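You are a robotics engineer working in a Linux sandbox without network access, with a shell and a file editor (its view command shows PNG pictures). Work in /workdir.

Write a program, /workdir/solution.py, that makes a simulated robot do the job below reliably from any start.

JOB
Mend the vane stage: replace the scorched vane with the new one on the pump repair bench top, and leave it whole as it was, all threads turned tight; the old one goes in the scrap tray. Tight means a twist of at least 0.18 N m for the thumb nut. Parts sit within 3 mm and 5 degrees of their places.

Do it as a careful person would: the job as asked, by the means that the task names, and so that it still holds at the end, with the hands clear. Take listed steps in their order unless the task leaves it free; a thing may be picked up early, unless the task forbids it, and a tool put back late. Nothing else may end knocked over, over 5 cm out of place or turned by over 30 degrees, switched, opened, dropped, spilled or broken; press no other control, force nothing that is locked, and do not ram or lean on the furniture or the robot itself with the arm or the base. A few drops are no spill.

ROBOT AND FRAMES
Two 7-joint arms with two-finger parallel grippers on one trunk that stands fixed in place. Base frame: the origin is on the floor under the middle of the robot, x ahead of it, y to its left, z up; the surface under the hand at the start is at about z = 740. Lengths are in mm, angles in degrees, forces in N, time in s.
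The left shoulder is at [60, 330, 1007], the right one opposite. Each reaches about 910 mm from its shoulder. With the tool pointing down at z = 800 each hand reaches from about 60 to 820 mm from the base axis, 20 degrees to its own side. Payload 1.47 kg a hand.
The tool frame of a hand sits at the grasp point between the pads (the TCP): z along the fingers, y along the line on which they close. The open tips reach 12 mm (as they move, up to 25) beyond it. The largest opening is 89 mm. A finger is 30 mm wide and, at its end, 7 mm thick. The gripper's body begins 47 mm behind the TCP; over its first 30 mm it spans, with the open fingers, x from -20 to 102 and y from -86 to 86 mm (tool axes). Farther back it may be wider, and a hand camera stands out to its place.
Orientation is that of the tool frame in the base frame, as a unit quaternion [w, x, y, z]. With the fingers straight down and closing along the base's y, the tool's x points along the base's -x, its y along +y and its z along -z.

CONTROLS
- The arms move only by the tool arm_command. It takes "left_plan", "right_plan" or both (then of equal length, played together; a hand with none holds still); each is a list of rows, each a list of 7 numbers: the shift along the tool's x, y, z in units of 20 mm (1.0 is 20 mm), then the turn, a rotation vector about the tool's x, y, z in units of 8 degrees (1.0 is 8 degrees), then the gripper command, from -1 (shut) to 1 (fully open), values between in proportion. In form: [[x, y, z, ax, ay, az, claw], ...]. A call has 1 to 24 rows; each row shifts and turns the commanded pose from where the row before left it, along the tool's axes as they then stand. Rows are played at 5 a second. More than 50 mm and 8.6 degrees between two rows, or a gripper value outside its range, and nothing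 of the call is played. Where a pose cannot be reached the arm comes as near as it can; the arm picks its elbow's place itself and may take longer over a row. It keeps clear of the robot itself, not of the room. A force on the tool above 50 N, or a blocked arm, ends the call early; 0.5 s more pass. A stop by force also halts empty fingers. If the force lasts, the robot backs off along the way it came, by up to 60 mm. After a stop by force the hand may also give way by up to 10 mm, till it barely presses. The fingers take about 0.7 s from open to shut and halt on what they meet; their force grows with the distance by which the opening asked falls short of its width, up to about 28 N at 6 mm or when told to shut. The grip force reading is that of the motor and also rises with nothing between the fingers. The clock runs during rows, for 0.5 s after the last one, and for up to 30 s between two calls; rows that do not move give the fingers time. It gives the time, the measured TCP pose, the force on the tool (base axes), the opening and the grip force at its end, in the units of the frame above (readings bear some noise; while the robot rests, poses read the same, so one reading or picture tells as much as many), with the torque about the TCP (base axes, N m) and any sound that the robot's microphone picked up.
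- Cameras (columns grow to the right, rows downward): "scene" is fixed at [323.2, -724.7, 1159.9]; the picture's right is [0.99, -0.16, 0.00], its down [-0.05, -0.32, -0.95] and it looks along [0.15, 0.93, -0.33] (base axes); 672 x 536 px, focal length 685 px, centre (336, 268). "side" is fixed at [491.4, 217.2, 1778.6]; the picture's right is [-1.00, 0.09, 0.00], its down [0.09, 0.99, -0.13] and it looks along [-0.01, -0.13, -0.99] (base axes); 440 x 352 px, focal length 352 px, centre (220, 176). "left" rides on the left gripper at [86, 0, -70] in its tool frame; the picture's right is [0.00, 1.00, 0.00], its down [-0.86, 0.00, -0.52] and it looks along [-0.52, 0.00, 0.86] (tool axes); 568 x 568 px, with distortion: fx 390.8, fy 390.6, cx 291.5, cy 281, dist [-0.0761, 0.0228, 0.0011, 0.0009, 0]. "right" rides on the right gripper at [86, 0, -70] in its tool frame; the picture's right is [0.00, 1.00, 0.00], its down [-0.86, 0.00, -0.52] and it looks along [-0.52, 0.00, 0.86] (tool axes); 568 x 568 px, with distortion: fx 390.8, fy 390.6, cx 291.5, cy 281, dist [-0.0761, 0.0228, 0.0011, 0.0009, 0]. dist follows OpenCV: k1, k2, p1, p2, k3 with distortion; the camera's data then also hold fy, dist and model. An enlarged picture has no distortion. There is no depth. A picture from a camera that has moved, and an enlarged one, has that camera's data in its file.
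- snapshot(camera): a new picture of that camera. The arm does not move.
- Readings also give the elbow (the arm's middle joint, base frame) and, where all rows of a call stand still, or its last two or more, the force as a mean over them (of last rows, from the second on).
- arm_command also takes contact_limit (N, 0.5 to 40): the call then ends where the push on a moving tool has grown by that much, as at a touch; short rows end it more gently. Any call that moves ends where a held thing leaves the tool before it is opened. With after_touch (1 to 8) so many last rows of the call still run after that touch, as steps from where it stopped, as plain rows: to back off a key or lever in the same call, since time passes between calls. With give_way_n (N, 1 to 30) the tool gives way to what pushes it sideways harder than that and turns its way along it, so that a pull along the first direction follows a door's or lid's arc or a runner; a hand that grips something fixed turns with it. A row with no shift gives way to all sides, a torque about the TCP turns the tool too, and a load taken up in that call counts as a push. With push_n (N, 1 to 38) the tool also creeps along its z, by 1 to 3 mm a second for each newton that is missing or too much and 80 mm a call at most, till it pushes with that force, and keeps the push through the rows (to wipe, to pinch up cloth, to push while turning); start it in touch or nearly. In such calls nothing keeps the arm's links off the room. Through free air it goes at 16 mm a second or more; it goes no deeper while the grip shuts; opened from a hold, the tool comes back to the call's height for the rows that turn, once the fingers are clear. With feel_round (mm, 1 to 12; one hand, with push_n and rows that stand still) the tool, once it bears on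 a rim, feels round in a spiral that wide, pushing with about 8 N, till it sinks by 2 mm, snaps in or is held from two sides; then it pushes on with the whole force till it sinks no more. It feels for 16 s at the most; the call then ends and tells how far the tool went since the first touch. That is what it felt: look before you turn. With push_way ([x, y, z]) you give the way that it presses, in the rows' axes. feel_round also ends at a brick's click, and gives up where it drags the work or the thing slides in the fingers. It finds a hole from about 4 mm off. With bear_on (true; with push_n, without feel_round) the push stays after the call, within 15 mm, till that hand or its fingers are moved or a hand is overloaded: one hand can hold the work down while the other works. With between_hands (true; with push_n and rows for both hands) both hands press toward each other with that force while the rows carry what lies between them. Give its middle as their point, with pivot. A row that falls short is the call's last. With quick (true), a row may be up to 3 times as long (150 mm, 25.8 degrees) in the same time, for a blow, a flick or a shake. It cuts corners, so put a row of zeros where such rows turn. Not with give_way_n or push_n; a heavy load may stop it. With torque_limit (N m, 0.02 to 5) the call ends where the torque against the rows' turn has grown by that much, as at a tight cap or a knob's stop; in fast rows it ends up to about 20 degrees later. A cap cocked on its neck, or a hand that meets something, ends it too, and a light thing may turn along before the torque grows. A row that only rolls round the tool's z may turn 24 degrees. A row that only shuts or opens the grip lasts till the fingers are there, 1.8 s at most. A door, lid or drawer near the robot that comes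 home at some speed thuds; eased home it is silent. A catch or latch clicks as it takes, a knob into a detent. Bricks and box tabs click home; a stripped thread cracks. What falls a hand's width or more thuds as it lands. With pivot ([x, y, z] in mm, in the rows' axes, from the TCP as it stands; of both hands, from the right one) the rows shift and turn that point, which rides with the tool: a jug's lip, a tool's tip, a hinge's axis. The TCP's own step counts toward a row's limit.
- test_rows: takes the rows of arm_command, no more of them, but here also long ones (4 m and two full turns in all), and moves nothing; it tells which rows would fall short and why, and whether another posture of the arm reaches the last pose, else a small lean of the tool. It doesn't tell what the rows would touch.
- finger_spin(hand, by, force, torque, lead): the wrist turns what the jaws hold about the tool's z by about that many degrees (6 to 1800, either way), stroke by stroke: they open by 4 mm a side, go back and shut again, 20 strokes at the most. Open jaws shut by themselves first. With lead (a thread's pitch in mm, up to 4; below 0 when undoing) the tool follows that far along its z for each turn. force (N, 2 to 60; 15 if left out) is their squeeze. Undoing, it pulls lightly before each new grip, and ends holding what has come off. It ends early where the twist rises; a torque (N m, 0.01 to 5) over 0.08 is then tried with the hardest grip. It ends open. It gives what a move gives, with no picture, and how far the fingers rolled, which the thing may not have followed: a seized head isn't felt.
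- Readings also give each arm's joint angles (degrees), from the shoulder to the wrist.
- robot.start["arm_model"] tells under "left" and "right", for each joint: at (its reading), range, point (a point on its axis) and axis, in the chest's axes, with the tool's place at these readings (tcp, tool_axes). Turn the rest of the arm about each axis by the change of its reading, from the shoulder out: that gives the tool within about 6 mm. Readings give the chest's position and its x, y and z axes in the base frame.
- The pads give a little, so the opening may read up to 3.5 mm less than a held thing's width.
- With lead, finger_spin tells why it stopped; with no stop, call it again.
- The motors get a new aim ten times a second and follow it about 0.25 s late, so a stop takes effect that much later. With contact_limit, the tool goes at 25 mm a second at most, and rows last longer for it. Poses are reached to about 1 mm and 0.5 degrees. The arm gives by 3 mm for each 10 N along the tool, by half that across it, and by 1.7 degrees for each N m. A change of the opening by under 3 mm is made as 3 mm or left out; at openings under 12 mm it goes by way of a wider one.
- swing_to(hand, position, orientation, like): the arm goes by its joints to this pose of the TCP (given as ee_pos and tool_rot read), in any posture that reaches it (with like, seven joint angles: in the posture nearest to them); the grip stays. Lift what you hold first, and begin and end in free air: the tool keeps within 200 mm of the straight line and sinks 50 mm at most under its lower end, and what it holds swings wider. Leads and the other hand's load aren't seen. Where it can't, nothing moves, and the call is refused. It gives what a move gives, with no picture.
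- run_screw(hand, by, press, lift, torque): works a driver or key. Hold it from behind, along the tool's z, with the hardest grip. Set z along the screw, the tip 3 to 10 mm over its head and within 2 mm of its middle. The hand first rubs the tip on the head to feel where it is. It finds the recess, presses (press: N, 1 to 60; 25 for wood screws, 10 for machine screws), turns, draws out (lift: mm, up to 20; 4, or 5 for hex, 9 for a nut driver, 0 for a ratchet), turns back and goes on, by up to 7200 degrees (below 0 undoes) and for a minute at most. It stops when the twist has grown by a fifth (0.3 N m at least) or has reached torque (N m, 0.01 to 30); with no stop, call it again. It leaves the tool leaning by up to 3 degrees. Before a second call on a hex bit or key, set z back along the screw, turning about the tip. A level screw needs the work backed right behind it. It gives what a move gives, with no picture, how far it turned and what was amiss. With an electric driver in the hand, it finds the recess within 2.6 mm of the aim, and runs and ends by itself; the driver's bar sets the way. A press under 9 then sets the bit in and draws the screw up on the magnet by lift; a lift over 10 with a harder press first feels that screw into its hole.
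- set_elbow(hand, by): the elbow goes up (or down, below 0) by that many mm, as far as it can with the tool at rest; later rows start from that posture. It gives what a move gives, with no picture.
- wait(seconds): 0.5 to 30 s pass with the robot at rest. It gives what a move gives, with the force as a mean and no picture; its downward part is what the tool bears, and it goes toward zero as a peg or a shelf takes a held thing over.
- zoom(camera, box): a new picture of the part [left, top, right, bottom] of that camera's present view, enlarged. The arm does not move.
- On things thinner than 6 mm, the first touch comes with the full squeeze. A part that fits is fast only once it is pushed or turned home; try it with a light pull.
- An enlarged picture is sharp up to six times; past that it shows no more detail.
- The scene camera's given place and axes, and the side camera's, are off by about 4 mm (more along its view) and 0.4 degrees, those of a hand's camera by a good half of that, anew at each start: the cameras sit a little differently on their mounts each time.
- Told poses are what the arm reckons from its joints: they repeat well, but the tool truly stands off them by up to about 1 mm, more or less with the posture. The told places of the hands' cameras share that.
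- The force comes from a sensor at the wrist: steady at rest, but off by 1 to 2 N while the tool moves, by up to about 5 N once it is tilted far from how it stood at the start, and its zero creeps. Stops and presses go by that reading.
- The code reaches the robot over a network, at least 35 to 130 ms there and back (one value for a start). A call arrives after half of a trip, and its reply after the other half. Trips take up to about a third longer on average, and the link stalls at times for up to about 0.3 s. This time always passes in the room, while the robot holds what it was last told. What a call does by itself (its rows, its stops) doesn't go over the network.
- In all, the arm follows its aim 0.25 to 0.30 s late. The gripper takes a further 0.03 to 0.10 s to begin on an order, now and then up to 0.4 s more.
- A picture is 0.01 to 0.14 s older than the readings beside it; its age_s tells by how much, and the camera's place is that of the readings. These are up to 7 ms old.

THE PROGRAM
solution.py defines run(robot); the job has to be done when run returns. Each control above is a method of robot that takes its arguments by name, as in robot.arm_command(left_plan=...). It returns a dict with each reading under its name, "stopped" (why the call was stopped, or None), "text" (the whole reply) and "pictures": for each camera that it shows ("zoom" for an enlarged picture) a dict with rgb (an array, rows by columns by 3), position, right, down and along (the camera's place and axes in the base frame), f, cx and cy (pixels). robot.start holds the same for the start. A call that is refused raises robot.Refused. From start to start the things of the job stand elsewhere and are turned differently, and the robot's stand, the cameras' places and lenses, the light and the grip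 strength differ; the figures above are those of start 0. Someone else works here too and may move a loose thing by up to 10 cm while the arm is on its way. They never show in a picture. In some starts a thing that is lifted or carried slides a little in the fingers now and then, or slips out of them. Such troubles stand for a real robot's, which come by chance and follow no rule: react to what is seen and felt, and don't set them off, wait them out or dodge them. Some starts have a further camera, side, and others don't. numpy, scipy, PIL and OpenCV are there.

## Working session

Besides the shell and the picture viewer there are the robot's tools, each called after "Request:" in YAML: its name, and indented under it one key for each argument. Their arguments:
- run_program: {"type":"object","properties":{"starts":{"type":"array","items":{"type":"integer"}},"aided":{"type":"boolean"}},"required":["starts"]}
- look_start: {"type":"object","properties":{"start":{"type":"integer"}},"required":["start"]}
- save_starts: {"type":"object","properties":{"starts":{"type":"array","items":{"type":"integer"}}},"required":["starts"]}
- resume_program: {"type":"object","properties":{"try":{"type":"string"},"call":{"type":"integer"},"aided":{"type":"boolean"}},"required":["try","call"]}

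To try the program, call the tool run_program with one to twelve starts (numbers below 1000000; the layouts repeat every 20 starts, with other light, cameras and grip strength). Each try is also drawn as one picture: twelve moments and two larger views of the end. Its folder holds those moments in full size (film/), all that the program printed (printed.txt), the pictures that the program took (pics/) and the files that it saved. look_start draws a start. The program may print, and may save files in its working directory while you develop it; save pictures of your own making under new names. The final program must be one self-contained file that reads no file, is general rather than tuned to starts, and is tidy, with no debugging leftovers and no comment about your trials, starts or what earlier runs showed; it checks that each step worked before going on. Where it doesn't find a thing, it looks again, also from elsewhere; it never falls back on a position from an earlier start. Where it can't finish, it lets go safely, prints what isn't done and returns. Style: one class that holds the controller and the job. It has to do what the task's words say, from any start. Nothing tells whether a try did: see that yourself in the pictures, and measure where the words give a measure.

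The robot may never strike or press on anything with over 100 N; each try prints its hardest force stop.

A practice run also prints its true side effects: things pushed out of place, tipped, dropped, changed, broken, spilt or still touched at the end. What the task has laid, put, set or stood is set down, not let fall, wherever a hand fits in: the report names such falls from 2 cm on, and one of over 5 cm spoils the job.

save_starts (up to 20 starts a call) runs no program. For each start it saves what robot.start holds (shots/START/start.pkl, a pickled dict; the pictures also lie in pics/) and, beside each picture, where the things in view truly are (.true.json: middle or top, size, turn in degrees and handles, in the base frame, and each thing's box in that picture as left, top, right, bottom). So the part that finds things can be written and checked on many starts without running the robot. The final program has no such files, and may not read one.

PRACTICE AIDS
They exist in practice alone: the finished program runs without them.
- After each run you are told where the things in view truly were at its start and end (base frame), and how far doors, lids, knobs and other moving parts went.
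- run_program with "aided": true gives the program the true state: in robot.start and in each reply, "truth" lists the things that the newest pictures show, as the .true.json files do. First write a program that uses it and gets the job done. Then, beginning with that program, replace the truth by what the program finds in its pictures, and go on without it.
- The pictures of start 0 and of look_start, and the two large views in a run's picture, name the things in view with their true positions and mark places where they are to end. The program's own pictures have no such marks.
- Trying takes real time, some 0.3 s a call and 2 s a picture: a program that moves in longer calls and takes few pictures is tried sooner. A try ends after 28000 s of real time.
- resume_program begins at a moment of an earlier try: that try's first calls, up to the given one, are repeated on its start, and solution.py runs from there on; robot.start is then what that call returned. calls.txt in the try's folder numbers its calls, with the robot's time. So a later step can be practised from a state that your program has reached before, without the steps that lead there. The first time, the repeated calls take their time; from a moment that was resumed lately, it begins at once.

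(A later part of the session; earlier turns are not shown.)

```bash
cd /workdir; sed -n 420,900p dev/p2_job.py
```

```text
    def rest_pose(self, hand):
        side = np.sign(SHOULDER[hand][1])
        out = np.clip(side * self.stage[1, 3] + 460, 360, 500)
        return frame(350, side * out, self.bench + 330, -side * 90) @ DOWN

    def within_reach(self, pose, hand):
        """Whether a hand gets to a pose well, and clear of the other one at rest."""
        other = "left" if hand == "right" else "right"
        return np.linalg.norm(pose[:2, 3] - SHOULDER[hand]) < REACH and gap(pose, self.rest_pose(other)) > 230

    def use_for(self, pose, hand):
        """Go on with this hand, or with the nearer one if a pose is out of its reach."""
        nearer = min(SHOULDER, key=lambda name: np.linalg.norm(pose[:2, 3] - SHOULDER[name]))
        self.use(hand if self.within_reach(pose, hand) else nearer)

    def rest(self):
        pose = self.rest_pose(self.hand)
        self.go_over(frame(z=60) @ self.aim[self.hand])
        if not self.go_over(pose) and gap(self.tool(), pose) > 30:
            self.travel(at_height(pose, self.aim[self.hand][2, 3]))
            self.go_over(pose)

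    # Finding things

    def outlooks(self, around):
        """Pictures from more and more places around a pose."""
        for x, y, height, turn in ((0, 0, 250, 90), (0, 0, 250, -90), (-90, 110, 300, 0), (-90, -110, 300, 0),
                                   (-60, 200, 340, -90), (-60, -200, 340, 90)):
            spot = frame(min(around[0, 3] + x, 620), around[1, 3] + y, self.bench + height)
            self.travel(spot @ frame(yaw=self.bearing(spot) + turn) @ DOWN)
            yield self.look()

    def stage_in(self, views, half):
        """The closed stage in these pictures, or None."""
        best, best_score = None, 0.5
        for view in views:
            for guess in search(view, CLOSED_EDGES, self.stage, half, range(0, 180, 15), cell=1.5):
                pose, _, score = fit([view], CLOSED_EDGES, guess, (4, 4, 4, 0, 0, 8), reaches=(8, 5, 3, 2, 1.2))
                nuts = min(view.share("yellow", apply(pose @ part.seat, part.face)) for part in self.nuts)
                wall = view.share("red", apply(pose, np.vstack([arc(0, 0, z, 39)[:, :3] for z in (52, 60, 68)])))
                score += min(nuts, 0.3) + min(wall, 0.1) * 3 - 0.4
                if score > best_score:
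                    best, best_score = pose @ frame(yaw=180 * (abs(wrap(yaw_of(pose) - 45)) > 90)), score
        return best

    def find_stage(self):
        stage = self.stage_in(self.first_views.values(), 260)
        for view in self.outlooks(self.stage) if stage is None else ():
            stage = self.stage_in([view], 300)
            if stage is not None:
                break
        if stage is None:
            raise Unfinished("the vane stage was not found")
        self.stages = dict.fromkeys(SHOULDER, stage)

    def measure(self):
        """Measure the stage, and how the camera sits on this hand, by a touch and from several sides."""
        def above(height, turn, along=0):
            return frame(*apply(stage, (along, 0, height)), self.bearing(stage) + turn) @ DOWN

        def look():
            return self.look(apply(stage, (0, 0, 90)), 74)

        stage, turn, knob = self.stage, 90 * np.sign(self.wind(self.aim[self.hand])), 100 + finger_length(0)
        self.travel(above(190, turn))
        self.grip(89)
        views = [look()]
        stage = self.stage_in(views, 30)
        if stage is None:
            return False
        self.play(self.rows_grip(0) + self.rows_to(above(knob + 20, turn)))
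        if self.feel_to(above(knob - 22, turn), force=3) < 1:
            return False
        stage = at_height(stage, self.tool()[2, 3] - knob)
        self.play(self.rows_to(above(140, turn)) + self.rows_grip(89))
        for roll, height, along in ((0, 140, 0), (-turn, 150, -45), (0, 150, 45), (-turn, 140, 0), (0, 190, 0)):
            turn += roll
            self.play(self.rows_round(roll) + self.rows_to(above(height, turn, along)))
            views.append(look())
        stage, shift, _ = fit(views, CLOSED_EDGES, stage, (3, 3, 0, 0, 0, 1), (2.5, 2.5, 4, 0, 0, 0),
                              reaches=(10, 8, 5, 5, 3, 2))
        for view in views:
            view.pose = view.pose @ shift
        stage, rest, score = fit(views, CLOSED_EDGES, stage, (3, 3, 0, 0, 0, 4), (2.5, 2.5, 3, 0.4, 0.4, 0.4),
                                 reaches=(2, 1.2, 0.7, 0.5))
        if score > 0.6:
            self.stages[self.hand], self.mount[self.hand] = stage, shift @ rest
        return score > 0.6

    def survey(self):
        if not any(self.measure() for _ in range(4)):
            raise Unfinished("the vane stage could not be measured")
        for part in (*self.nuts, self.cover, self.ring):
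            part.pose = self.stage @ part.seat

    def tray_in(self, view, around):
        """The scrap tray in a picture, or None."""
        middle = frame(*around[:2, 3], self.bench + 22)
        image, seen = view.plan(middle, 300, 2)
        mask = cv2.morphologyEx((colours(image)["yellow"] & seen).astype(np.uint8), cv2.MORPH_OPEN, np.ones((3, 3)))
        outlines = cv2.findContours(mask, cv2.RETR_EXTERNAL, cv2.CHAIN_APPROX_SIMPLE)[0]
        if not outlines:
            return None
        (y, x), sides, angle = cv2.minAreaRect(max(outlines, key=cv2.contourArea))
        if not (55 < max(sides) < 85 and 40 < min(sides) < 68):
            return None
        return at_height(middle, self.bench) @ frame(2 * x - 300, 2 * y - 300, 0, 90 * (sides[0] > sides[1]) - angle)

    def find_tray(self, view):
        around = self.tray if self.tray is not None else frame(50, 250) @ frame(*self.stage[:3, 3])
        tray = self.tray_in(view, around)
        for view in self.outlooks(around) if tray is None else ():
            tray = self.tray_in(view, around)
            if tray is not None:
                break
        if tray is None:
            raise Unfinished("the scrap tray was not found")
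        self.tray = tray

    def find_new_vane(self):
        around = frame(60, -250, 4) @ frame(*self.stage[:3, 3])
        for view in self.outlooks(around):
            self.new.pose = self.part_in(view, self.new, around, 150)
            if self.new.pose is not None and self.locate(self.new):
                self.holder = frame(z=-4) @ self.new.pose
                return
        raise Unfinished("the new vane was not found")

    def part_in(self, view, part, around, half):
        """An upright part at the height of a pose and near it, or None."""
        yaws = range(0, 180, 6) if part.period == 180 else [0]
        spread = (3, 3, 0.3, 0, 0, 5 if part.period == 180 else 0)
        best, best_score = None, 0.55
        for guess in search(view, part.edges, frame(*around[:3, 3]), half, yaws):
            pose, _, score = fit([view], part.edges, guess, spread)
            if view.share(part.colour, apply(pose, part.face)) > 0.2 and score > best_score:
                best, best_score = pose, score
        return best

    def handiest(self, part, pose):
        """Of the poses in which an upright part looks the same, the one in which the hand gets at it best."""
        def merit(option):
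            tool = option @ part.hold
            turn = wrap(yaw_of(tool) - yaw_of(self.aim[self.hand]))
            room = self.room(apply(tool, gripper(part.opening)), part).min()
            return min(room, 12) - self.strain(tool) - 0.03 * abs(turn)
        return max((pose @ frame(yaw=turn) for turn in range(0, 360, part.period)), key=merit)

    def hover(self, part, pose):
        """Bring the open hand over a pose of a part, where the camera sees it."""
        arrived = self.travel(frame(z=50) @ pose @ part.hold)
        if self.reading("grip_width") < 45:
            self.grip(max(part.opening, 50))
        return arrived

    def locate(self, part):
        """Hover over a part and measure where it is. Tells whether it stands upright where it was left."""
        if part.lost or part.pose[2, 2] < 0.999:
            return False
        for _ in range(2):
            guess = self.handiest(part, part.pose)
            self.hover(part, guess)
            pose = self.part_in(self.look(apply(guess, (0, 0, 15)), part.size + 25), part, guess, 18)
            if pose is None:
                return False
            turn = wrap(yaw_of(pose) - yaw_of(guess), part.period)
            part.pose = frame(*pose[:3, 3], yaw_of(guess) + turn)
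            if gap(pose, guess) < 8 and abs(turn) < 15:
                break
        return True

    def seen_at(self, part, pose, spread):
        """Hover over a pose. Gives the part's pose if it is seen near there, else None."""
        self.hover(part, pose)
        view = self.look(apply(pose, (0, 0, 15)), part.size * 1.2 + 14)
        found, _, score = fit([view], part.edges, pose, spread, reaches=(4, 3, 2, 1.2, 0.7))
        return found if score > 0.5 and view.share(part.colour, apply(found, part.face)) > 0.2 else None

    def look_round(self, point, height, radius=0):
        """Pictures of a point from four sides."""
        spot = frame(*point[:2], self.bench + height)
        side = -1 if self.wind(self.aim[self.hand]) < 0 else 1
        self.travel(frame(z=30) @ self.aim[self.hand])
        self.grip(89)
        views = []
        for turn in (130, 45, -45, -130):
            tool = spot @ frame(yaw=self.bearing(spot) + side * turn) @ frame(25) @ DOWN
            out = tool[:2, 3] - SHOULDER[self.hand]
            tool[:2, 3] -= out * max(1 - REACH / np.linalg.norm(out), 0)
            self.travel(tool)
            views.append(self.look(point, radius) if radius else self.look())
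        return views

    def likely_points(self, views, part, around, half=330):
        """Where these pictures agree on a part's colour that none of the known things accounts for."""
        rotor, flange = (self.stage, STAGE_BLOCKS[3]), (self.stage, STAGE_BLOCKS[2])
        nuts = [(other.pose, other.blocks[0]) for other in self.nuts if other is not part]
        alike = {"yellow": [(self.tray, TRAY_BLOCK), *nuts],
                 "orange": [(self.tray, TRAY_BLOCK), (self.stage @ frame(21), (11, 3, 70, 75, 0)), *nuts],
                 "white": [rotor, flange, (self.holder, HOLDER_BLOCKS[0])],
                 "dark": [rotor, *nuts], "red": []}[part.colour]
        for view in views:
            for pose, (length, width, bottom, top, _) in alike:
                view.hide(apply(pose, box_corners((-length - 2, length + 2), (-width - 2, width + 2), (bottom, top))))
        ticks, heights = np.arange(-half, half + 1, 3.0), self.bench + np.arange(6, 105, 8)
        points = np.stack(np.meshgrid(ticks + around[0], ticks + around[1], heights, indexing="ij"), -1)
        behind = points[..., :1, 0] > self.stage[0, 3] + LEAFLET
        floor = np.where(behind, self.bench, self.floor(points[:, :, :1], max(part.size / 2, 8), part))
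        bare = (self.floor(points[:, :, 0], 12, part) == self.bench) & (points[..., 0, 0] > self.stage[0, 3] - FRONT)

        def signs(image):
            if part is self.old:
                return np.maximum(score_marks(image)[::3, ::3], 0.3 * bare * sharp_marks(image)[::3, ::3])
            return colours(image)[part.colour][::3, ::3]

        evidence = []
        for height in heights:
            maps = [view.plan(frame(*around[:2], height), half, 1.0) for view in views]
            votes = sum(signs(image) * seen[::3, ::3] for image, seen in maps)
            agreed = (votes / (sum(seen[::3, ::3] for _, seen in maps) + 0.7)).astype(np.float32) ** 2
            evidence.append(cv2.GaussianBlur(agreed, (0, 0), part.size / 6))
        evidence = np.dstack(evidence) * (points[..., 2] < floor + 30) * (points[..., 0] > TRUNK - 50)
        evidence /= (1 + np.linalg.norm(points[..., :2] - around[:2], axis=-1) / 200) * (1 + 3 * behind)
        found = []
        while len(found) < 3 and evidence.max() > 0.004:
            found.append(points[np.unravel_index(evidence.argmax(), evidence.shape)])
            evidence[np.linalg.norm(points[..., :2] - found[-1][:2], axis=-1) < part.size + 20] = 0
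        return found

    def pose_in(self, views, part, point):
        """The pose of a part that lies anyhow near a point, or None."""
        floors = {self.bench, float(self.floor(point, 0, part))}
        colour, best_score = ("drab", 0.6) if part is self.old else (part.colour, 0.48)
        best, rng = None, np.random.default_rng(0)
        for _ in range(3):
            for guess in search_anyhow(views, part.rims, colour, point, floors, rng) if best_score < 0.7 else ():
                pose, _, score = fit(views, part.rims, guess, (2, 2, 2, 5, 5, 5), reaches=(2, 1.2, 0.7))
                if score > best_score and not self.sunk(part, pose):
                    best, best_score = self.settled(part, pose, min(6, 120 / part.size)), score
        return best

    def sunk(self, part, pose):
        """Whether a pose has a part deep in the bench or in the stage's foot."""
        points = apply(pose, part.rims[:, :3])
        side, _ = outside(STAGE_BLOCKS[0], apply(np.linalg.inv(self.stage), points))
        return points[:, 2].min() < self.bench - 5 or ((side < -5) & (points[:, 2] < self.bench + 1)).any()

    def seek(self, part):
        """Find a part that has gone astray, however it lies: first where it was lost, then all over the bench."""
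        lost, top = part.pose[:3, 3], apply(self.stage, (0, 0, 90))
        part.pose, part.lost, self.astray = None, False, part
        for around in (lost, *(top + (-100, y, 0) for y in (-220, 220, 0, -420, 420))):
            self.use_for(frame(*around), self.hand)
            points = self.likely_points(self.look_round(around, 230), part, around)
            if around is lost and np.linalg.norm((lost - top)[:2]) < 90:
                points.insert(1, top)
            for point in points:
                self.use_for(frame(*point), self.hand)
                views = self.look_round(point, max(point[2] - self.bench + 135, 165), part.size + 32)
                part.pose = self.pose_in(views, part, point)
                if part.pose is not None:
                    return
        raise Unfinished(f"the {part.name} was not found")

    # Handling parts

    def reach_for(self, part, tool):
        """Bring the open fingers down around an upright part. Tells whether they got there."""
        if not self.travel(frame(z=50) @ tool):
            return False
        self.play(self.rows_grip(part.opening) + self.rows_to(frame(z=30) @ tool))
        self.settle(frame(z=22) @ tool)
        if self.feel_to(tool) < 2:
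            self.settle(tool)
            return True
        self.rise(35)
        return False

    def close_on(self, part, pose, grip):
        """Shut the fingers on two faces of a part. Tells whether they hold it."""
        opening = self.reading("grip_width")
        self.grip(0)
        if not -4.5 < self.reading("grip_width") - grip.width < 3:
            self.grip(opening)
            self.feel_to(self.aim[self.hand] @ frame(z=-40))
            return False
        faces = between(self.tool(), pose @ grip.pose)
        side = np.sign(faces[1, 1])
        square = Rotation.align_vectors([(0, side, 0)], [faces[:3, 1]])[0].as_matrix()
        if part in (self.old, self.new):
            faces[:3, :3] = square @ faces[:3, :3]
        faces[1, 3] = self.pad_offset[self.hand]
        self.held, self.grasp, self.width = part, faces @ np.linalg.inv(grip.pose), grip.width
        return True

    def take(self, part, pose, hold):
        """Take an upright part and lift it clear of what it stands on. Tells whether that worked."""
        return self.reach_for(part, pose @ hold) and self.close_on(part, pose, part.grips[0]) and self.lift()

    def lift(self, force=14):
        """Draw the held part up off the stage, or back off the bench; let it go if it is held back."""
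        part, tool = self.held, self.aim[self.hand]
        points = apply(tool, self.load())
        foot = points[:, 2].min()
        if foot > self.bench + 40:
            target = frame(z=max(self.floor(points, 3, part).max() + 4 - foot, 8)) @ tool
        else:
            target = tool @ frame(z=-14 - 50 * np.hypot(*tool[:2, 2]))
        if self.feel_to(target, force) < 3:
            return True
        self.feel_to(tool)
        self.release(tool @ self.grasp)
        return False

    def fetch(self, part):
        """Take a part from where it stands. If that fails, see that it stands somewhere for the next try."""
        if self.locate(part) and self.take(part, part.pose, part.hold):
            return True
        self.recover(part)
        return False

    def tool_for(self, pose):
        """The pose of the tool that brings the held part to a pose."""
        return pose @ np.linalg.inv(self.grasp)

    def check_grasp(self):
        """Look at a part that is held upright, which may have slid between the pads."""
        part, pose = self.held, self.tool() @ self.grasp
        view = self.look(apply(pose, (0, 0, 12)), part.size * 1.3 + 14)
        spread = (2, 0.5, 2, 0.3, 3, 0.5 if part.period == 180 else 0)
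        pose, _, score = fit([view], part.edges, pose, spread, reaches=(5, 3, 2, 1.2, 0.7))
        if score > 0.7:
            self.grasp = between(self.tool(), pose)
            self.pad_offset[self.hand] = apply(self.grasp, (0, 0, part.hold[2, 3] - 15))[1]

    def release(self, pose):
        """Let the held part go at a pose, and draw the hand up."""
        part, self.held = self.held, None
        part.pose, part.lost = pose, False
        self.grip(min(self.width + 12, 89))
        self.rise(50)

    @staticmethod
    def righting(part, grasp):
        """The way down in the tool's frame that holds a part most nearly upright, and the lean that is left."""
        options = []
        for foot in (-grasp[:3, 2], grasp[:3, 2])[:1 + part.either_way_up]:
            down = sloped(np.clip(np.degrees(np.arctan2(-foot[0], foot[2])), *TILTS),
                          np.clip(np.degrees(np.arcsin(np.clip(foot[1], -1, 1))), -20, 20))
            options.append((down, float(np.degrees(np.arccos(min(down @ foot, 1))))))
        return min(options, key=lambda option: option[1])

    def way_down(self):
        """The way down in the tool's frame that stands the held part upright; the present one if there is none."""
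        down, lean = self.righting(self.held, self.grasp)
        return down if lean < self.held.totter else -self.aim[self.hand][2, :3]

    def set_down_poses(self, hands):
        """Poses of the tool that set the held part down on a free place that these hands reach, the best first.

        A part that has to be set down again is given a new place.
        """
        part, now = self.held, self.aim[self.hand]
        down = self.way_down()
        load, hand = self.load(), gripper(max(part.opening, min(self.width + 12, 89)))
        middle = apply(self.grasp, part.middle)
        spots = [frame(*spot) for spot in box_corners(range(-180, 31, 15), range(-210, 211, 15), (0,))
                 + self.stage[:3, 3] if all(self.within_reach(frame(*spot), name) for name in hands)]
        drawbacks = [0.25 * max(TRUNK + 90 - spot[0, 3], 0) + 8 * sum(gap(spot, place) < 40 for place in part.places)
                     for spot in spots]
        options = []
        for turn in range(-180, 180, 30):
            tool = hanging(down, yaw_of(now) + turn)
            tool[:3, 3] = -apply(tool, middle) * (1, 1, 0) + (0, 0, (load @ down).max())
            tools = np.array(spots) @ tool
            room = np.minimum(self.room(apply(tools, load[::2]), part).min(axis=1),
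                              self.room(apply(tools, hand), part).min(axis=1) + 15)
            options += [(0.1 * gap(tool, now) + 0.05 * abs(turn) + self.strain(tool) - 0.4 * min(free, 42) + drawback,
                         tool) for tool, free, drawback in zip(tools, room, drawbacks) if free > 22]
        return [tool for _, tool in sorted(options, key=lambda option: option[0])]

    def park(self, for_hand=None, plan=None):
        """Set the held part down on the bench, upright if the grasp allows, and where a plan for it costs least."""
        part, tools = self.held, self.set_down_poses({self.hand, for_hand or self.hand})
        if plan:
            tools = sorted(apart(tools, 30, 25), key=lambda tool: plan(part, tool @ self.grasp)[0])
        for tool in apart(tools, 60, 4):
            if self.travel(frame(z=LOOSE + 7) @ tool) and 0.5 < self.feel_to(frame(z=-4) @ tool, force=4) < 22:
                part.places += (self.tool() @ self.grasp,)
                return self.release(self.settled(part, part.places[-1], part.totter))
        raise Unfinished(f"no place was found for the {part.name}")

    def settled(self, part, pose, lean):
        """A part's pose with its z upward if it is the same either way up, and level if it stands on the bench."""
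        if part.either_way_up and pose[2, 2] < 0:
            pose = pose @ frame(*2 * part.middle) @ DOWN
        if pose[2, 2] > np.cos(np.radians(lean)) and apply(pose, part.rims[:, :3])[:, 2].min() < self.bench + 3.5:
            pose = frame(*apply(pose, part.middle)[:2], self.bench, yaw_of(pose))
        return pose

    def parked(self, part):
        """Whether a part is seen to stand upright on the bench."""
        return abs(part.pose[2, 3] - self.bench) < 2 and self.locate(part)

    def holds(self, part, grip, tool):
        """Ways to take a part by two faces with the tool turned thus: poses, and their merits apart from room."""
        tip, down, hand = finger_length(grip.width), -tool[2, :3], gripper(grip.opening)
        step = 1.5 if min(grip.half) < 4 and grip.width < 40 else 3
        shifts = box_corners(np.arange(-27, 28, step), (0,), np.arange(-tip - 15, 0, step))
        face = box_corners(np.linspace(-1, 1, 7), (0,), np.linspace(-1, 1, 13)) * (grip.half[0], 0, grip.half[1])
        on_pad = apply(between(tool, part.pose @ grip.pose), face) - shifts[:, None]
        area = ((abs(on_pad[..., 0]) < 14.5) & (on_pad[..., 2] < tip - 0.5)).mean(axis=1) * 4 * np.prod(grip.half)
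        points = apply(between(tool, part.pose), part.rims[:, :3])
        merits = np.sqrt(area.clip(0, 70)) * 1.5 - 8 * (1 - down[2]) - 15 * abs(down[1]) - self.strain(tool)
        upright, lean = self.righting(part, between(tool, part.pose))
        if lean < part.totter and part is not self.old:
            fall = (hand @ upright).max() + shifts @ upright - (points @ upright).max()
            merits += 25 - 5 * lean / part.totter - (fall + 2).clip(0, 20)
        lowest = tool[2, 3] - (hand @ down).max() - shifts @ down
        good = (area > 12) & (lowest > self.bench + 0.5)
        return np.array([tool @ frame(*shift) for shift in shifts[good]]), merits[good]

    def failures(self, tool):
        """How often a tool that is turned much like this has failed on the part in hand."""
        return sum(abs(step_of(between(tool, failed))[3:]).max() < 12 for failed in self.failed_holds)

    def best_hold(self, part):
        """The best way to take a part that lies anyhow: the faces and the pose of the tool; None if there is none."""
        options = []
        for grip in part.grips:
            faces, hand = part.pose @ grip.pose, gripper(grip.opening)
            for across in (faces[:3, 1], -faces[:3, 1]) if abs(faces[2, 1]) < 0.65 else ():
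                ahead = np.cross(across, (0, 0, -1)) / np.hypot(*across[:2])
                plumb = frame(*faces[:3, 3])
                plumb[:3, :3] = np.column_stack([ahead, across, np.cross(ahead, across)])
                for pitch in range(TILTS[0], TILTS[1] + 1, 15):
                    tools, merits = self.holds(part, grip, plumb @ nudge([0, 0, 0, 0, pitch, 0]))
                    if len(tools):
                        room = self.room(apply(tools, hand))
                        merits -= ((3 - room).clip(0, 6) ** 2).sum(axis=1) / 12 + 15 * self.failures(tools[0])
                        options += [(merits[i], grip, tools[i]) for i in np.flatnonzero(room.min(axis=1) > 0)]
        for _, grip, tool in sorted(options, key=lambda option: -option[0])[:600]:
            way_in = np.array([tool @ frame(z=-back) for back in range(4, 45, 4)])
            caught = part in (self.old, self.new) and self.room(apply(tool, gripper(0)), part).min() < -1
            if not caught and self.room(apply(way_in, gripper(grip.opening))).min() > -1:
                return grip, tool
        return None

    def pick_up(self, part):
        """Take a part however it lies, and lift it. Tells whether that worked; if it has no room, it is given some."""
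        hold = self.best_hold(part) if len(self.failed_holds) % 3 < 2 else None
        if hold is None:
            self.draw_out(part)
            return False
        grip, tool = hold
        self.failed_holds.append(tool)
        self.grip(grip.opening)
        if not self.feel_in(tool, 45, 2):
            return False
        if not (self.close_on(part, part.pose, grip) and self.lift()):
            return False
        self.failed_holds.clear()
        return True

    def feel_in(self, tool, run, slack):
        """Come to a pose along the fingers and by touch. Backs off, and tells so, if more than a slack is left."""
        before = tool @ frame(z=-run)
        if not self.travel(before) or self.feel_to(before) > 3:
            return False
        self.settle(before)
        short = self.feel_to(tool @ frame(z=2), force=4) - 2
        if short > slack:
            self.feel_to(before)
        elif short > -1.5:
            self.move(frame(z=0.7) @ self.tool())
        return short <= slack

    def draw_out(self, part):
        """Press the shut fingers on a part, and draw it to where it has more room."""
        rims, hand = apply(part.pose, part.rims[::2, :3]), gripper(0)
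```

```bash
cd /workdir; sed -n 900,1363p dev/p2_job.py
```

```text
        rims, hand = apply(part.pose, part.rims[::2, :3]), gripper(0)
        top = np.r_[apply(part.pose, part.middle)[:2], rims[:, 2].max()]
        tools = np.array([frame(*top) @ corner_hold(0, 0, yaw, pitch) @ frame(x)
                          for yaw in range(0, 360, 20) for pitch in (5, 25, 45, 60) for x in (0, -5)])
        costs = np.array([self.strain(tool) + 15 * self.failures(tool) for tool in tools])
        options = []
        for heading in np.radians(range(0, 360, 20)):
            way = np.array([np.cos(heading), np.sin(heading), 0])
            clear = np.min([self.room(apply(tools, hand) + far * way, part).min(axis=1) for far in (0, 10, 20, 30)], 0)
            merits = 3 * clear.clip(None, 4) - 30 * (clear < 0) - costs
            gain = sum(self.room(rims + far * way + (0, 0, 7), part).clip(None, 25).mean() for far in (10, 20, 30))
            options.append((merits.max() + gain, way, tools[merits.argmax()]))
        _, way, tool = max(options, key=lambda option: option[0])
        self.failed_holds.append(tool)
        self.grip(0)
        if self.travel(frame(z=30) @ tool) and 0.5 < self.feel_to(frame(z=-12) @ tool, force=4) < 16:
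            start = self.aim[self.hand]
            self.play([self.row(np.r_[3 * way @ start[:3, :3], 0, 0, 0])] * 10, push_n=4,
                      push_way=[float(value) for value in -start[2, :3]])
            self.aim[self.hand] = self.tool()
            part.pose = frame(*30 * way) @ part.pose
        self.feel_to(self.aim[self.hand] @ frame(z=-40))

    def awkward(self, part, opening, tools):
        """The cost of a run of tool poses at a part: their strain and their want of room. From 100 on it won't do."""
        room = self.room(apply(np.array(tools), gripper(opening)), part).min()
        return 2 * np.mean([self.strain(tool) for tool in tools]) - 0.3 * min(room, 30) + 120 * (room < 6)

    def roll_plan(self, part, pose):
        """The best way to roll over a cover that lies on its knob: its cost, its sense, and the hold on the rim."""
        options = []
        for turn in (60, 75, 90, 105, 120, 240, 255, 270, 285, 300):
            for side in (-1, 1):
                tool = (frame(*apply(pose, part.middle)[:2], self.bench, yaw_of(pose) + turn) @ frame(-21.8, 0, 17.1)
                        @ DOWN @ nudge([0, 0, 0, 0, 55, 0]) @ frame(z=-finger_length(24), yaw=90 * side))
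                run = (tool @ frame(z=-30), tool, frame(z=40) @ tool @ frame(yaw=180), tool @ frame(z=-50, yaw=180))
                options.append((self.awkward(part, 24, run), side, tool))
        return min(options, key=lambda option: option[0])

    def turn_over(self, part):
        """Take the cover by its rim as it lies on its knob, roll it over and lay it down. Tells whether it did."""
        cost, side, tool = self.roll_plan(part, part.pose)
        if cost > 100 or abs(apply(part.pose, part.middle)[2] - self.bench - 20.5) > 3:
            return False
        self.grip(24)
        if not self.feel_in(tool, 30, 5):
            return False
        self.grip(0)
        upward = tool[:3, 1] * np.sign(tool[2, 1])
        self.move(frame(*24 * upward) @ tool)
        self.rise(40)
        self.play(self.rows_round(180 * side))
        self.feel_to(frame(z=-60) @ self.aim[self.hand], force=3)
        self.grip(24)
        self.move(self.aim[self.hand] @ frame(z=-50))
        part.pose = frame(*apply(tool, (0, 0, 48))[:2], self.bench, yaw_of(part.pose))
        return True

    def recover(self, part):
        """Find a part that could not be seen or taken. Unless it stands well in a new place, set it down anew."""
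        hand, before, lost = self.hand, part.pose, part.lost
        self.seek(part)
        tool = self.handiest(part, part.pose) @ part.hold
        ready = ((lost or gap(before, part.pose) > 10) and part.pose[2, 2] > 0.999
                 and abs(part.pose[2, 3] - self.bench) < 2 and self.within_reach(part.pose, hand)
                 and self.room(apply(tool, gripper(part.opening)), part).min() > 3)
        upset = part.pose[2, 2] < -0.98
        with suppress(Lost):
            if not (ready or upset and self.turn_over(part)) and self.pick_up(part):
                self.park(hand, self.roll_plan if upset else None)
        self.use(hand)

    def probe(self, seat, tries, force=6):
        """Lower the held part on to its seat, at one offset after the other till it gets there."""
        start = self.tool()[2, 3] - self.tool_for(seat)[2, 3]
        for x, y in tries:
            tool = self.tool_for(seat @ frame(x, y))
            self.settle(frame(z=start) @ tool)
            height = self.feel_to(frame(z=-3) @ tool, force) - 3
            if height < 2.5:
                return True
            start = min(start, height + 2)
            self.rise(2)
        return False

    def onto_studs(self, seat):
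        """Bring the held part down over the studs. If it does not go on, it is set aside again."""
        entry = frame(z=self.bench + STUD_TOP - seat[2, 3]) @ seat
        if self.travel(frame(z=14) @ self.tool_for(entry)):
            self.check_grasp()
            self.move(frame(z=5) @ self.tool_for(entry))
            if self.probe(seat, [(0, 0), (1.3, 0), (-1.3, 0), (0, 1.3), (0, -1.3), (2.6, 0), (-2.6, 0)]):
                return True
        if self.lift():
            self.park()
        return False

    def seat_of(self, part):
        """A part's place on the stage, turned the way that suits the wrist."""
        options = [self.stage @ part.seat @ frame(yaw=yaw) for yaw in range(0, 360, part.period)]
        return min(options, key=lambda seat: abs(self.wind(self.tool_for(seat) if self.held is part else seat)))

    # The thumb nuts

    def nut_pose(self, part, rise, wind):
        """The pose of a nut on its stud, turned so that the wrist that holds it is wound this far."""
        seat = self.stage @ part.seat
        return frame(*seat[:2, 3], seat[2, 3] + rise, self.bearing(seat) + wind)

    def nut_rise(self, part):
        """Look how far a nut on its stud stands above the cover. None if it is not there."""
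        seat = self.nut_pose(part, 0, np.clip(self.wind(self.aim[self.hand]), -STROKE / 2, STROKE / 2))
        self.hover(part, seat)
        view = self.look(apply(seat, (0, 0, 15)), 28)
        fits = [fit([view], part.edges, frame(z=rise) @ seat, (0.3, 0.3, 2, 0, 0, 0)) for rise in (0, 3, 6)]
        pose, _, score = max(fits, key=lambda result: result[2])
        if score > 0.5 and view.share(part.colour, apply(pose, part.face)) > 0.2:
            part.pose = pose
            return pose[2, 3] - seat[2, 3]
        return None

    def regrip(self, part, rise, wind):
        """Let a nut on its stud go and roll the wrist. Gives the rows that take it again."""
        tool = self.nut_pose(part, rise, wind) @ part.hold
        rows = self.rows_grip(part.opening) + self.rows_round(wind - self.wind(self.aim[self.hand]))
        self.play(rows + self.rows_to(tool))
        return (self.rows_true() if self.miss() > 0.65 else []) + self.rows_grip(0)

    def stroke(self, part, rise, angle, **limits):
        """Turn a nut on its stud with a new grip, following the thread. Tells whether it went all the way."""
        rows = self.regrip(part, rise, -angle / 2)
        turned = self.play(rows + self.rows_round(angle, PITCH * angle / 360), **limits)
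        if abs(self.reading("grip_width") - part.grips[0].width) > 4:
            raise Lost
        return turned

    def unscrew(self, part, rise):
        """Turn a nut off its stud and lift it. Tells whether it came off."""
        if not self.reach_for(part, self.nut_pose(part, rise, -STROKE / 2) @ part.hold):
            return False
        for height in np.arange(min(rise, THREAD), THREAD + 0.4, PITCH * STROKE / 360):
            self.stroke(part, height, STROKE)
        return self.close_on(part, self.nut_pose(part, THREAD, STROKE / 2), part.grips[0]) and self.lift(force=6)

    def flip_hold(self, pose, yaw, pitch, height):
        """The pose of a pitched tool that holds a nut by its axis, with its middle at a height over a place."""
        return frame(*pose[:2, 3], self.bench + height, yaw) @ DOWN @ nudge([0, 0, 0, 0, pitch, 0]) @ frame(10, 0, -22)

    def flip_plan(self, part, pose):
        """The best way to turn over a nut that stands at a pose: its cost and the tool's yaw."""
        def run(yaw):
            low, high = self.flip_hold(pose, yaw, 60, 7), self.flip_hold(pose, yaw, -22, 13)
            return low @ frame(z=-30), low, self.flip_hold(pose, yaw, 20, 13), high
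        return min((self.awkward(part, part.opening, run(yaw)), yaw) for yaw in range(0, 360, 15))

    def flip(self, part):
        """Turn a nut on the bench over: tip it on to its rim, take it anew, and tip it on."""
        def tool(pitch, height):
            return self.flip_hold(part.pose, yaw, pitch, height)

        def tip(first, last, height):
            self.play([row for pitch in np.linspace(first, last, 12) for row in self.rows_to(tool(pitch, height))])

        _, yaw = self.flip_plan(part, part.pose)
        self.grip(part.opening)
        if not self.feel_in(tool(60, 7), 30, 2):
            return
        self.grip(0)
        tip(60, -22, 20)
        self.feel_to(tool(-22, 10), force=3)
        self.grip(32)
        tip(-22, 60, 14.5)
        self.settle(tool(60, 13))
        self.grip(0)
        tip(60, -15, 20)
        self.feel_to(tool(-15, 5), force=3)
        self.grip(part.opening)
        self.rise(50)

    def take_back(self, part):
        """Lift a held nut that finds no thread off its stud: it is upside down, and is turned over."""
        if self.lift(force=6):
            self.park(plan=self.flip_plan)
            if self.parked(part):
                self.flip(part)

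    def onto_thread(self, part):
        """Lower the held nut on to its stud. Tells whether it has come to rest on the thread."""
        turn = yaw_of(self.tool() @ self.grasp) - yaw_of(self.tool())
        start = self.nut_pose(part, THREAD, np.clip(self.wind(self.tool()), -STROKE / 2, STROKE / 2) + turn)
        if not self.onto_studs(start):
            return False
        if between(start, self.tool() @ self.grasp)[2, 3] < -1.8:
            self.take_back(part)
            return False
        part.pose, self.held = start, None
        return True

    def run_down(self, part, rise):
        """Turn a nut down its stud till the twist rises."""
        for height in np.arange(rise, -2.5, -PITCH * STROKE / 360):
            if not self.stroke(part, max(height, 0.3), -STROKE, torque_limit=0.1) and height < 1.5:
                return True
        return False

    def twist(self):
        return float(self.reading("wrist_torque")[2])

    def tighten(self, part):
        """Turn a seated nut on in small steps till the twist is high enough."""
        best = 0.0
        for _ in range(3):
            rows = self.regrip(part, 0, 40)
            zero = self.twist()
            self.play(rows)
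            twists = []
            while len(twists) < 20 and best < TIGHT:
                self.play(self.rows_round(-4))
                twists.append(self.twist() - zero)
                best = max(best, float(np.median(([0, 0] + twists)[-3:])))
            if best > 0.8 * TIGHT:
                return True
        return False

    # The vanes

    def slot_in(self, view, guesses):
        """The open stage in a picture, with x from the slot to the sound vane; or None."""
        pose, _, score = max((fit([view], OPEN_EDGES, guess, (1, 1, 0, 0, 0, 1)) for guess in guesses),
                             key=lambda result: result[2])
        return pose if score > 0.5 else None

    def find_slot(self, part):
        """Look at the open stage, and choose the hold on a vane that suits this arm. Gives the vane's seat."""
        middle, slot = apply(self.stage, (0, 0, 80)), None
        for height, turn in ((150, 0), (150, 180), (190, 90)):
            if slot is None:
                self.travel(frame(z=height - 46) @ self.seat_of(self.ring) @ frame(yaw=turn) @ DOWN)
                self.grip(64)
                slot = self.slot_in(self.look(middle, 68), (self.stage, self.stage @ frame(yaw=180)))
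        if slot is None:
            raise Unfinished("the rotor was not found")
        part.hold = min(VANE_HOLDS, key=lambda hold: self.strain(slot @ part.seat @ hold))
        self.hover(part, slot @ part.seat)
        closer = self.slot_in(self.look(middle, 68), [slot])
        return (slot if closer is None else closer) @ part.seat

    def vane_at(self, part, seat):
        """Hover over the slot. Tells whether a vane stands in it or just before it, and notes its pose if so."""
        self.hover(part, seat)
        view = self.look(apply(seat, (0, 0, 25)), 30)
        fits = [fit([view], part.edges, seat @ frame(x), (2, 1, 0, 0, 0, 4)) for x in (0, -4, -8, -12)]
        pose, _, score = max(fits, key=lambda result: result[2])
        there = score > 0.7 and view.share(part.colour, apply(pose, part.face)) > 0.6
        if there:
            part.pose, part.lost = pose, False
        return there

    def out_of_slot(self, part, seat):
        """Take a vane that stands in or before its slot, where the fingers pass between the rotor and the stud."""
        return self.take(part, part.pose, frame(between(part.pose, seat)[0, 3]) @ part.hold)

    def into_slot(self, seat):
        """Lower the held vane into its slot. If it does not go in, it is set aside again."""
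        tries = [(0, 0), (0, 0.9), (0, -0.9), (-1, 0), (-2, 0), (-1, 1.8), (-1, -1.8)]
        if self.travel(frame(z=36) @ self.tool_for(seat)) and self.probe(seat, tries, force=3):
            self.release(seat)
        elif self.lift():
            self.park()

    def pose_in_tray(self):
        """The pose of the tool that sets the held vane down in the middle of the tray."""
        def cost(tool):
            turn = wrap(yaw_of(tool) - yaw_of(self.aim[self.hand]))
            return self.strain(tool) + 0.03 * abs(turn) - self.room(apply(tool, gripper(20)), self.held).min()

        down, middle = self.way_down(), apply(self.grasp, self.held.middle)
        height = self.bench + 4 + (np.vstack([self.load(), gripper(self.width)]) @ down).max()
        tools = [hanging(down, yaw) for yaw in range(0, 360, 15)]
        return min((frame(*(self.tray[:3, 3] - apply(tool, middle))[:2], height) @ tool for tool in tools), key=cost)

    def scrap(self):
        """Set the held vane down in the tray, once that is seen to be still under the hand."""
        inside = box_corners(range(-52, 53, 4), range(-36, 37, 4), (4,))
        if self.tray[0, 3] > self.tool()[0, 3] + 60:
            self.travel(frame(self.tool()[0, 3] - self.tray[0, 3], 0, LOOSE + 7) @ self.pose_in_tray())
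        for _ in range(4):
            tray, tool = self.tray, self.pose_in_tray()
            if not self.travel(frame(z=LOOSE + 7) @ tool):
                continue
            view = self.look()
            view.hide(apply(self.tool(), self.load()))
            if view.share("yellow", apply(tray, inside)) < 0.8:
                self.find_tray(view)
            if gap(tray, self.tray) < 10 and self.travel(frame(z=LOOSE + 7) @ tool):
                self.feel_to(frame(z=-30) @ tool, force=3)
                return self.release(self.tool() @ self.grasp)
        self.park("left")

    def scrapped(self):
        """Whether something as drab and as large as the scorched vane is seen in the tray."""
        if gap(self.old.pose, self.tray) > 120:
            return False
        self.use_for(self.tray, self.hand)
        self.travel(frame(z=60) @ self.aim[self.hand])
        self.grip(89)
        self.travel(frame(*self.tray[:2, 3], self.bench + 190, yaw_of(self.aim[self.hand])) @ DOWN)
        self.find_tray(self.look())
        image, seen = self.look(apply(self.tray, (0, 0, 10)), 85).plan(self.tray @ frame(z=20), 56, 1)
        return (colours(image)["drab"] & seen)[:, 15:-15].sum() > 50

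    # The steps of the job

    def undo(self, part):
        """Turn a nut off its stud and lay it aside."""
        self.use_for(self.stage @ part.seat, "right")
        for _ in range(TRIES):
            with suppress(Lost):
                rise = self.nut_rise(part)
                if rise is None:
                    self.recover(part)
                elif self.unscrew(part, rise):
                    self.park()
            if self.parked(part):
                return
        raise Unfinished("a thumb nut does not come off")

    def take_off(self, part):
        """Lift a part off the studs and lay it aside."""
        self.use_for(self.stage, "right")
        for _ in range(TRIES):
            if self.parked(part):
                return
            with suppress(Lost):
                if self.fetch(part):
                    self.check_grasp()
                    self.park()
        raise Unfinished(f"the {part.name} does not come off")

    def take_out_vane(self):
        part = self.old
        self.use("left")
        part.pose = seat = self.find_slot(part)
        for _ in range(TRIES):
            self.use("left")
            with suppress(Lost):
                taken = self.vane_at(part, seat) and self.out_of_slot(part, seat)
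                if not taken:
                    self.seek(part)
                    beside, _ = outside(TRAY_BLOCK, apply(between(self.tray, part.pose), part.middle))
                    taken = beside > -7 and self.pick_up(part)
                if taken:
                    self.scrap()
            if self.scrapped():
                return
        raise Unfinished("the scorched vane is not in the scrap tray")

    def put_in_vane(self):
        part = self.new
        self.use("right")
        seat = self.find_slot(part)
        for _ in range(TRIES):
            with suppress(Lost):
                if not self.vane_at(part, seat):
                    if self.fetch(part):
                        self.into_slot(seat)
                    continue
                off = step_of(between(seat, part.pose))
                if np.linalg.norm(off[:3]) < 1.3 and abs(off[5]) < 3:
                    return
                if self.out_of_slot(part, seat):
                    self.park()
                else:
                    self.recover(part)
        raise Unfinished("the new vane is not in its slot")

    def put_on(self, part):
        """Bring a part from the bench down over the studs."""
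        for _ in range(TRIES):
            self.use_for(self.stage, "right")
            with suppress(Lost):
                if self.fetch(part) and self.onto_studs(self.seat_of(part)):
                    self.release(self.seat_of(part))
            seat = self.seat_of(part)
            pose = self.seen_at(part, seat, (1, 1, 1, 1, 1, 1))
            if pose is not None:
                part.pose = pose
                off = step_of(between(seat, pose))
                if np.linalg.norm(off[:3]) < 2.5 and np.linalg.norm(off[3:5]) < 3:
                    return
            if part is self.ring:       # it may have upset the new vane
                self.take_off(part)
                self.put_in_vane()
        raise Unfinished(f"the {part.name} is not in its place")

    def screw_on(self, part):
        """Put a nut on its stud, run it down and tighten it."""
        self.use_for(self.stage @ part.seat, "right")
        rise = None
        for _ in range(TRIES):
            tight = False
            with suppress(Lost):
                if rise is None:
                    ready, rise = self.fetch(part) and self.onto_thread(part), THREAD
                else:
                    ready = self.reach_for(part, self.nut_pose(part, rise, STROKE / 2) @ part.hold)
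                if ready and self.run_down(part, rise):
                    tight = self.tighten(part)
                elif ready and self.close_on(part, self.nut_pose(part, 0, -STROKE / 2), part.grips[0]):
                    self.take_back(part)
            self.grip(part.opening)
            rise = self.nut_rise(part)
            if tight and rise is not None and rise < 1:
                return
        raise Unfinished("a thumb nut is not tight")

    def get_ready(self):
        self.find_stage()
        self.use("left")
        self.survey()
        self.find_tray(self.first_views["left"])
        self.stages["right"] = self.stage
        self.use("right")
        self.survey()
        self.find_new_vane()

    def let_go(self):
        """Set down whatever is held, and draw the hand back."""
        with suppress(Lost, Unfinished, self.robot.Refused):
            if self.held:
                self.park()
        with suppress(Lost, self.robot.Refused):
            if self.held:
                self.feel_to(at_height(self.aim[self.hand], self.bench), force=4)
                self.release(self.tool() @ self.grasp)
        with suppress(self.robot.Refused):
            self.grip(max(self.reading("grip_width"), 45))
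            self.rest()

    def mend(self):
        steps = [("find the things on the bench", self.get_ready, ()),
                 ("undo the first thumb nut", self.undo, self.nuts[:1]),
                 ("undo the second thumb nut", self.undo, self.nuts[1:]),
                 ("take the end cover off", self.take_off, [self.cover]),
                 ("take the stator ring off", self.take_off, [self.ring]),
                 ("scrap the scorched vane", self.take_out_vane, ()),
                 ("put the new vane in", self.put_in_vane, ()),
                 ("put the stator ring on", self.put_on, [self.ring]),
                 ("put the end cover on", self.put_on, [self.cover]),
                 ("tighten the first thumb nut", self.screw_on, self.nuts[:1]),
                 ("tighten the second thumb nut", self.screw_on, self.nuts[1:])]
        for index, (_, step, parts) in enumerate(steps):
            try:
                step(*parts)
            except (Unfinished, self.robot.Refused) as reason:
                self.let_go()
                print(f"Stopped: {reason}. Not done: {', '.join(name for name, _, _ in steps[index:])}.")
                return
        self.rest()
        print("The vane stage is mended.")


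def run(robot):
    VaneJob(robot).mend()
```

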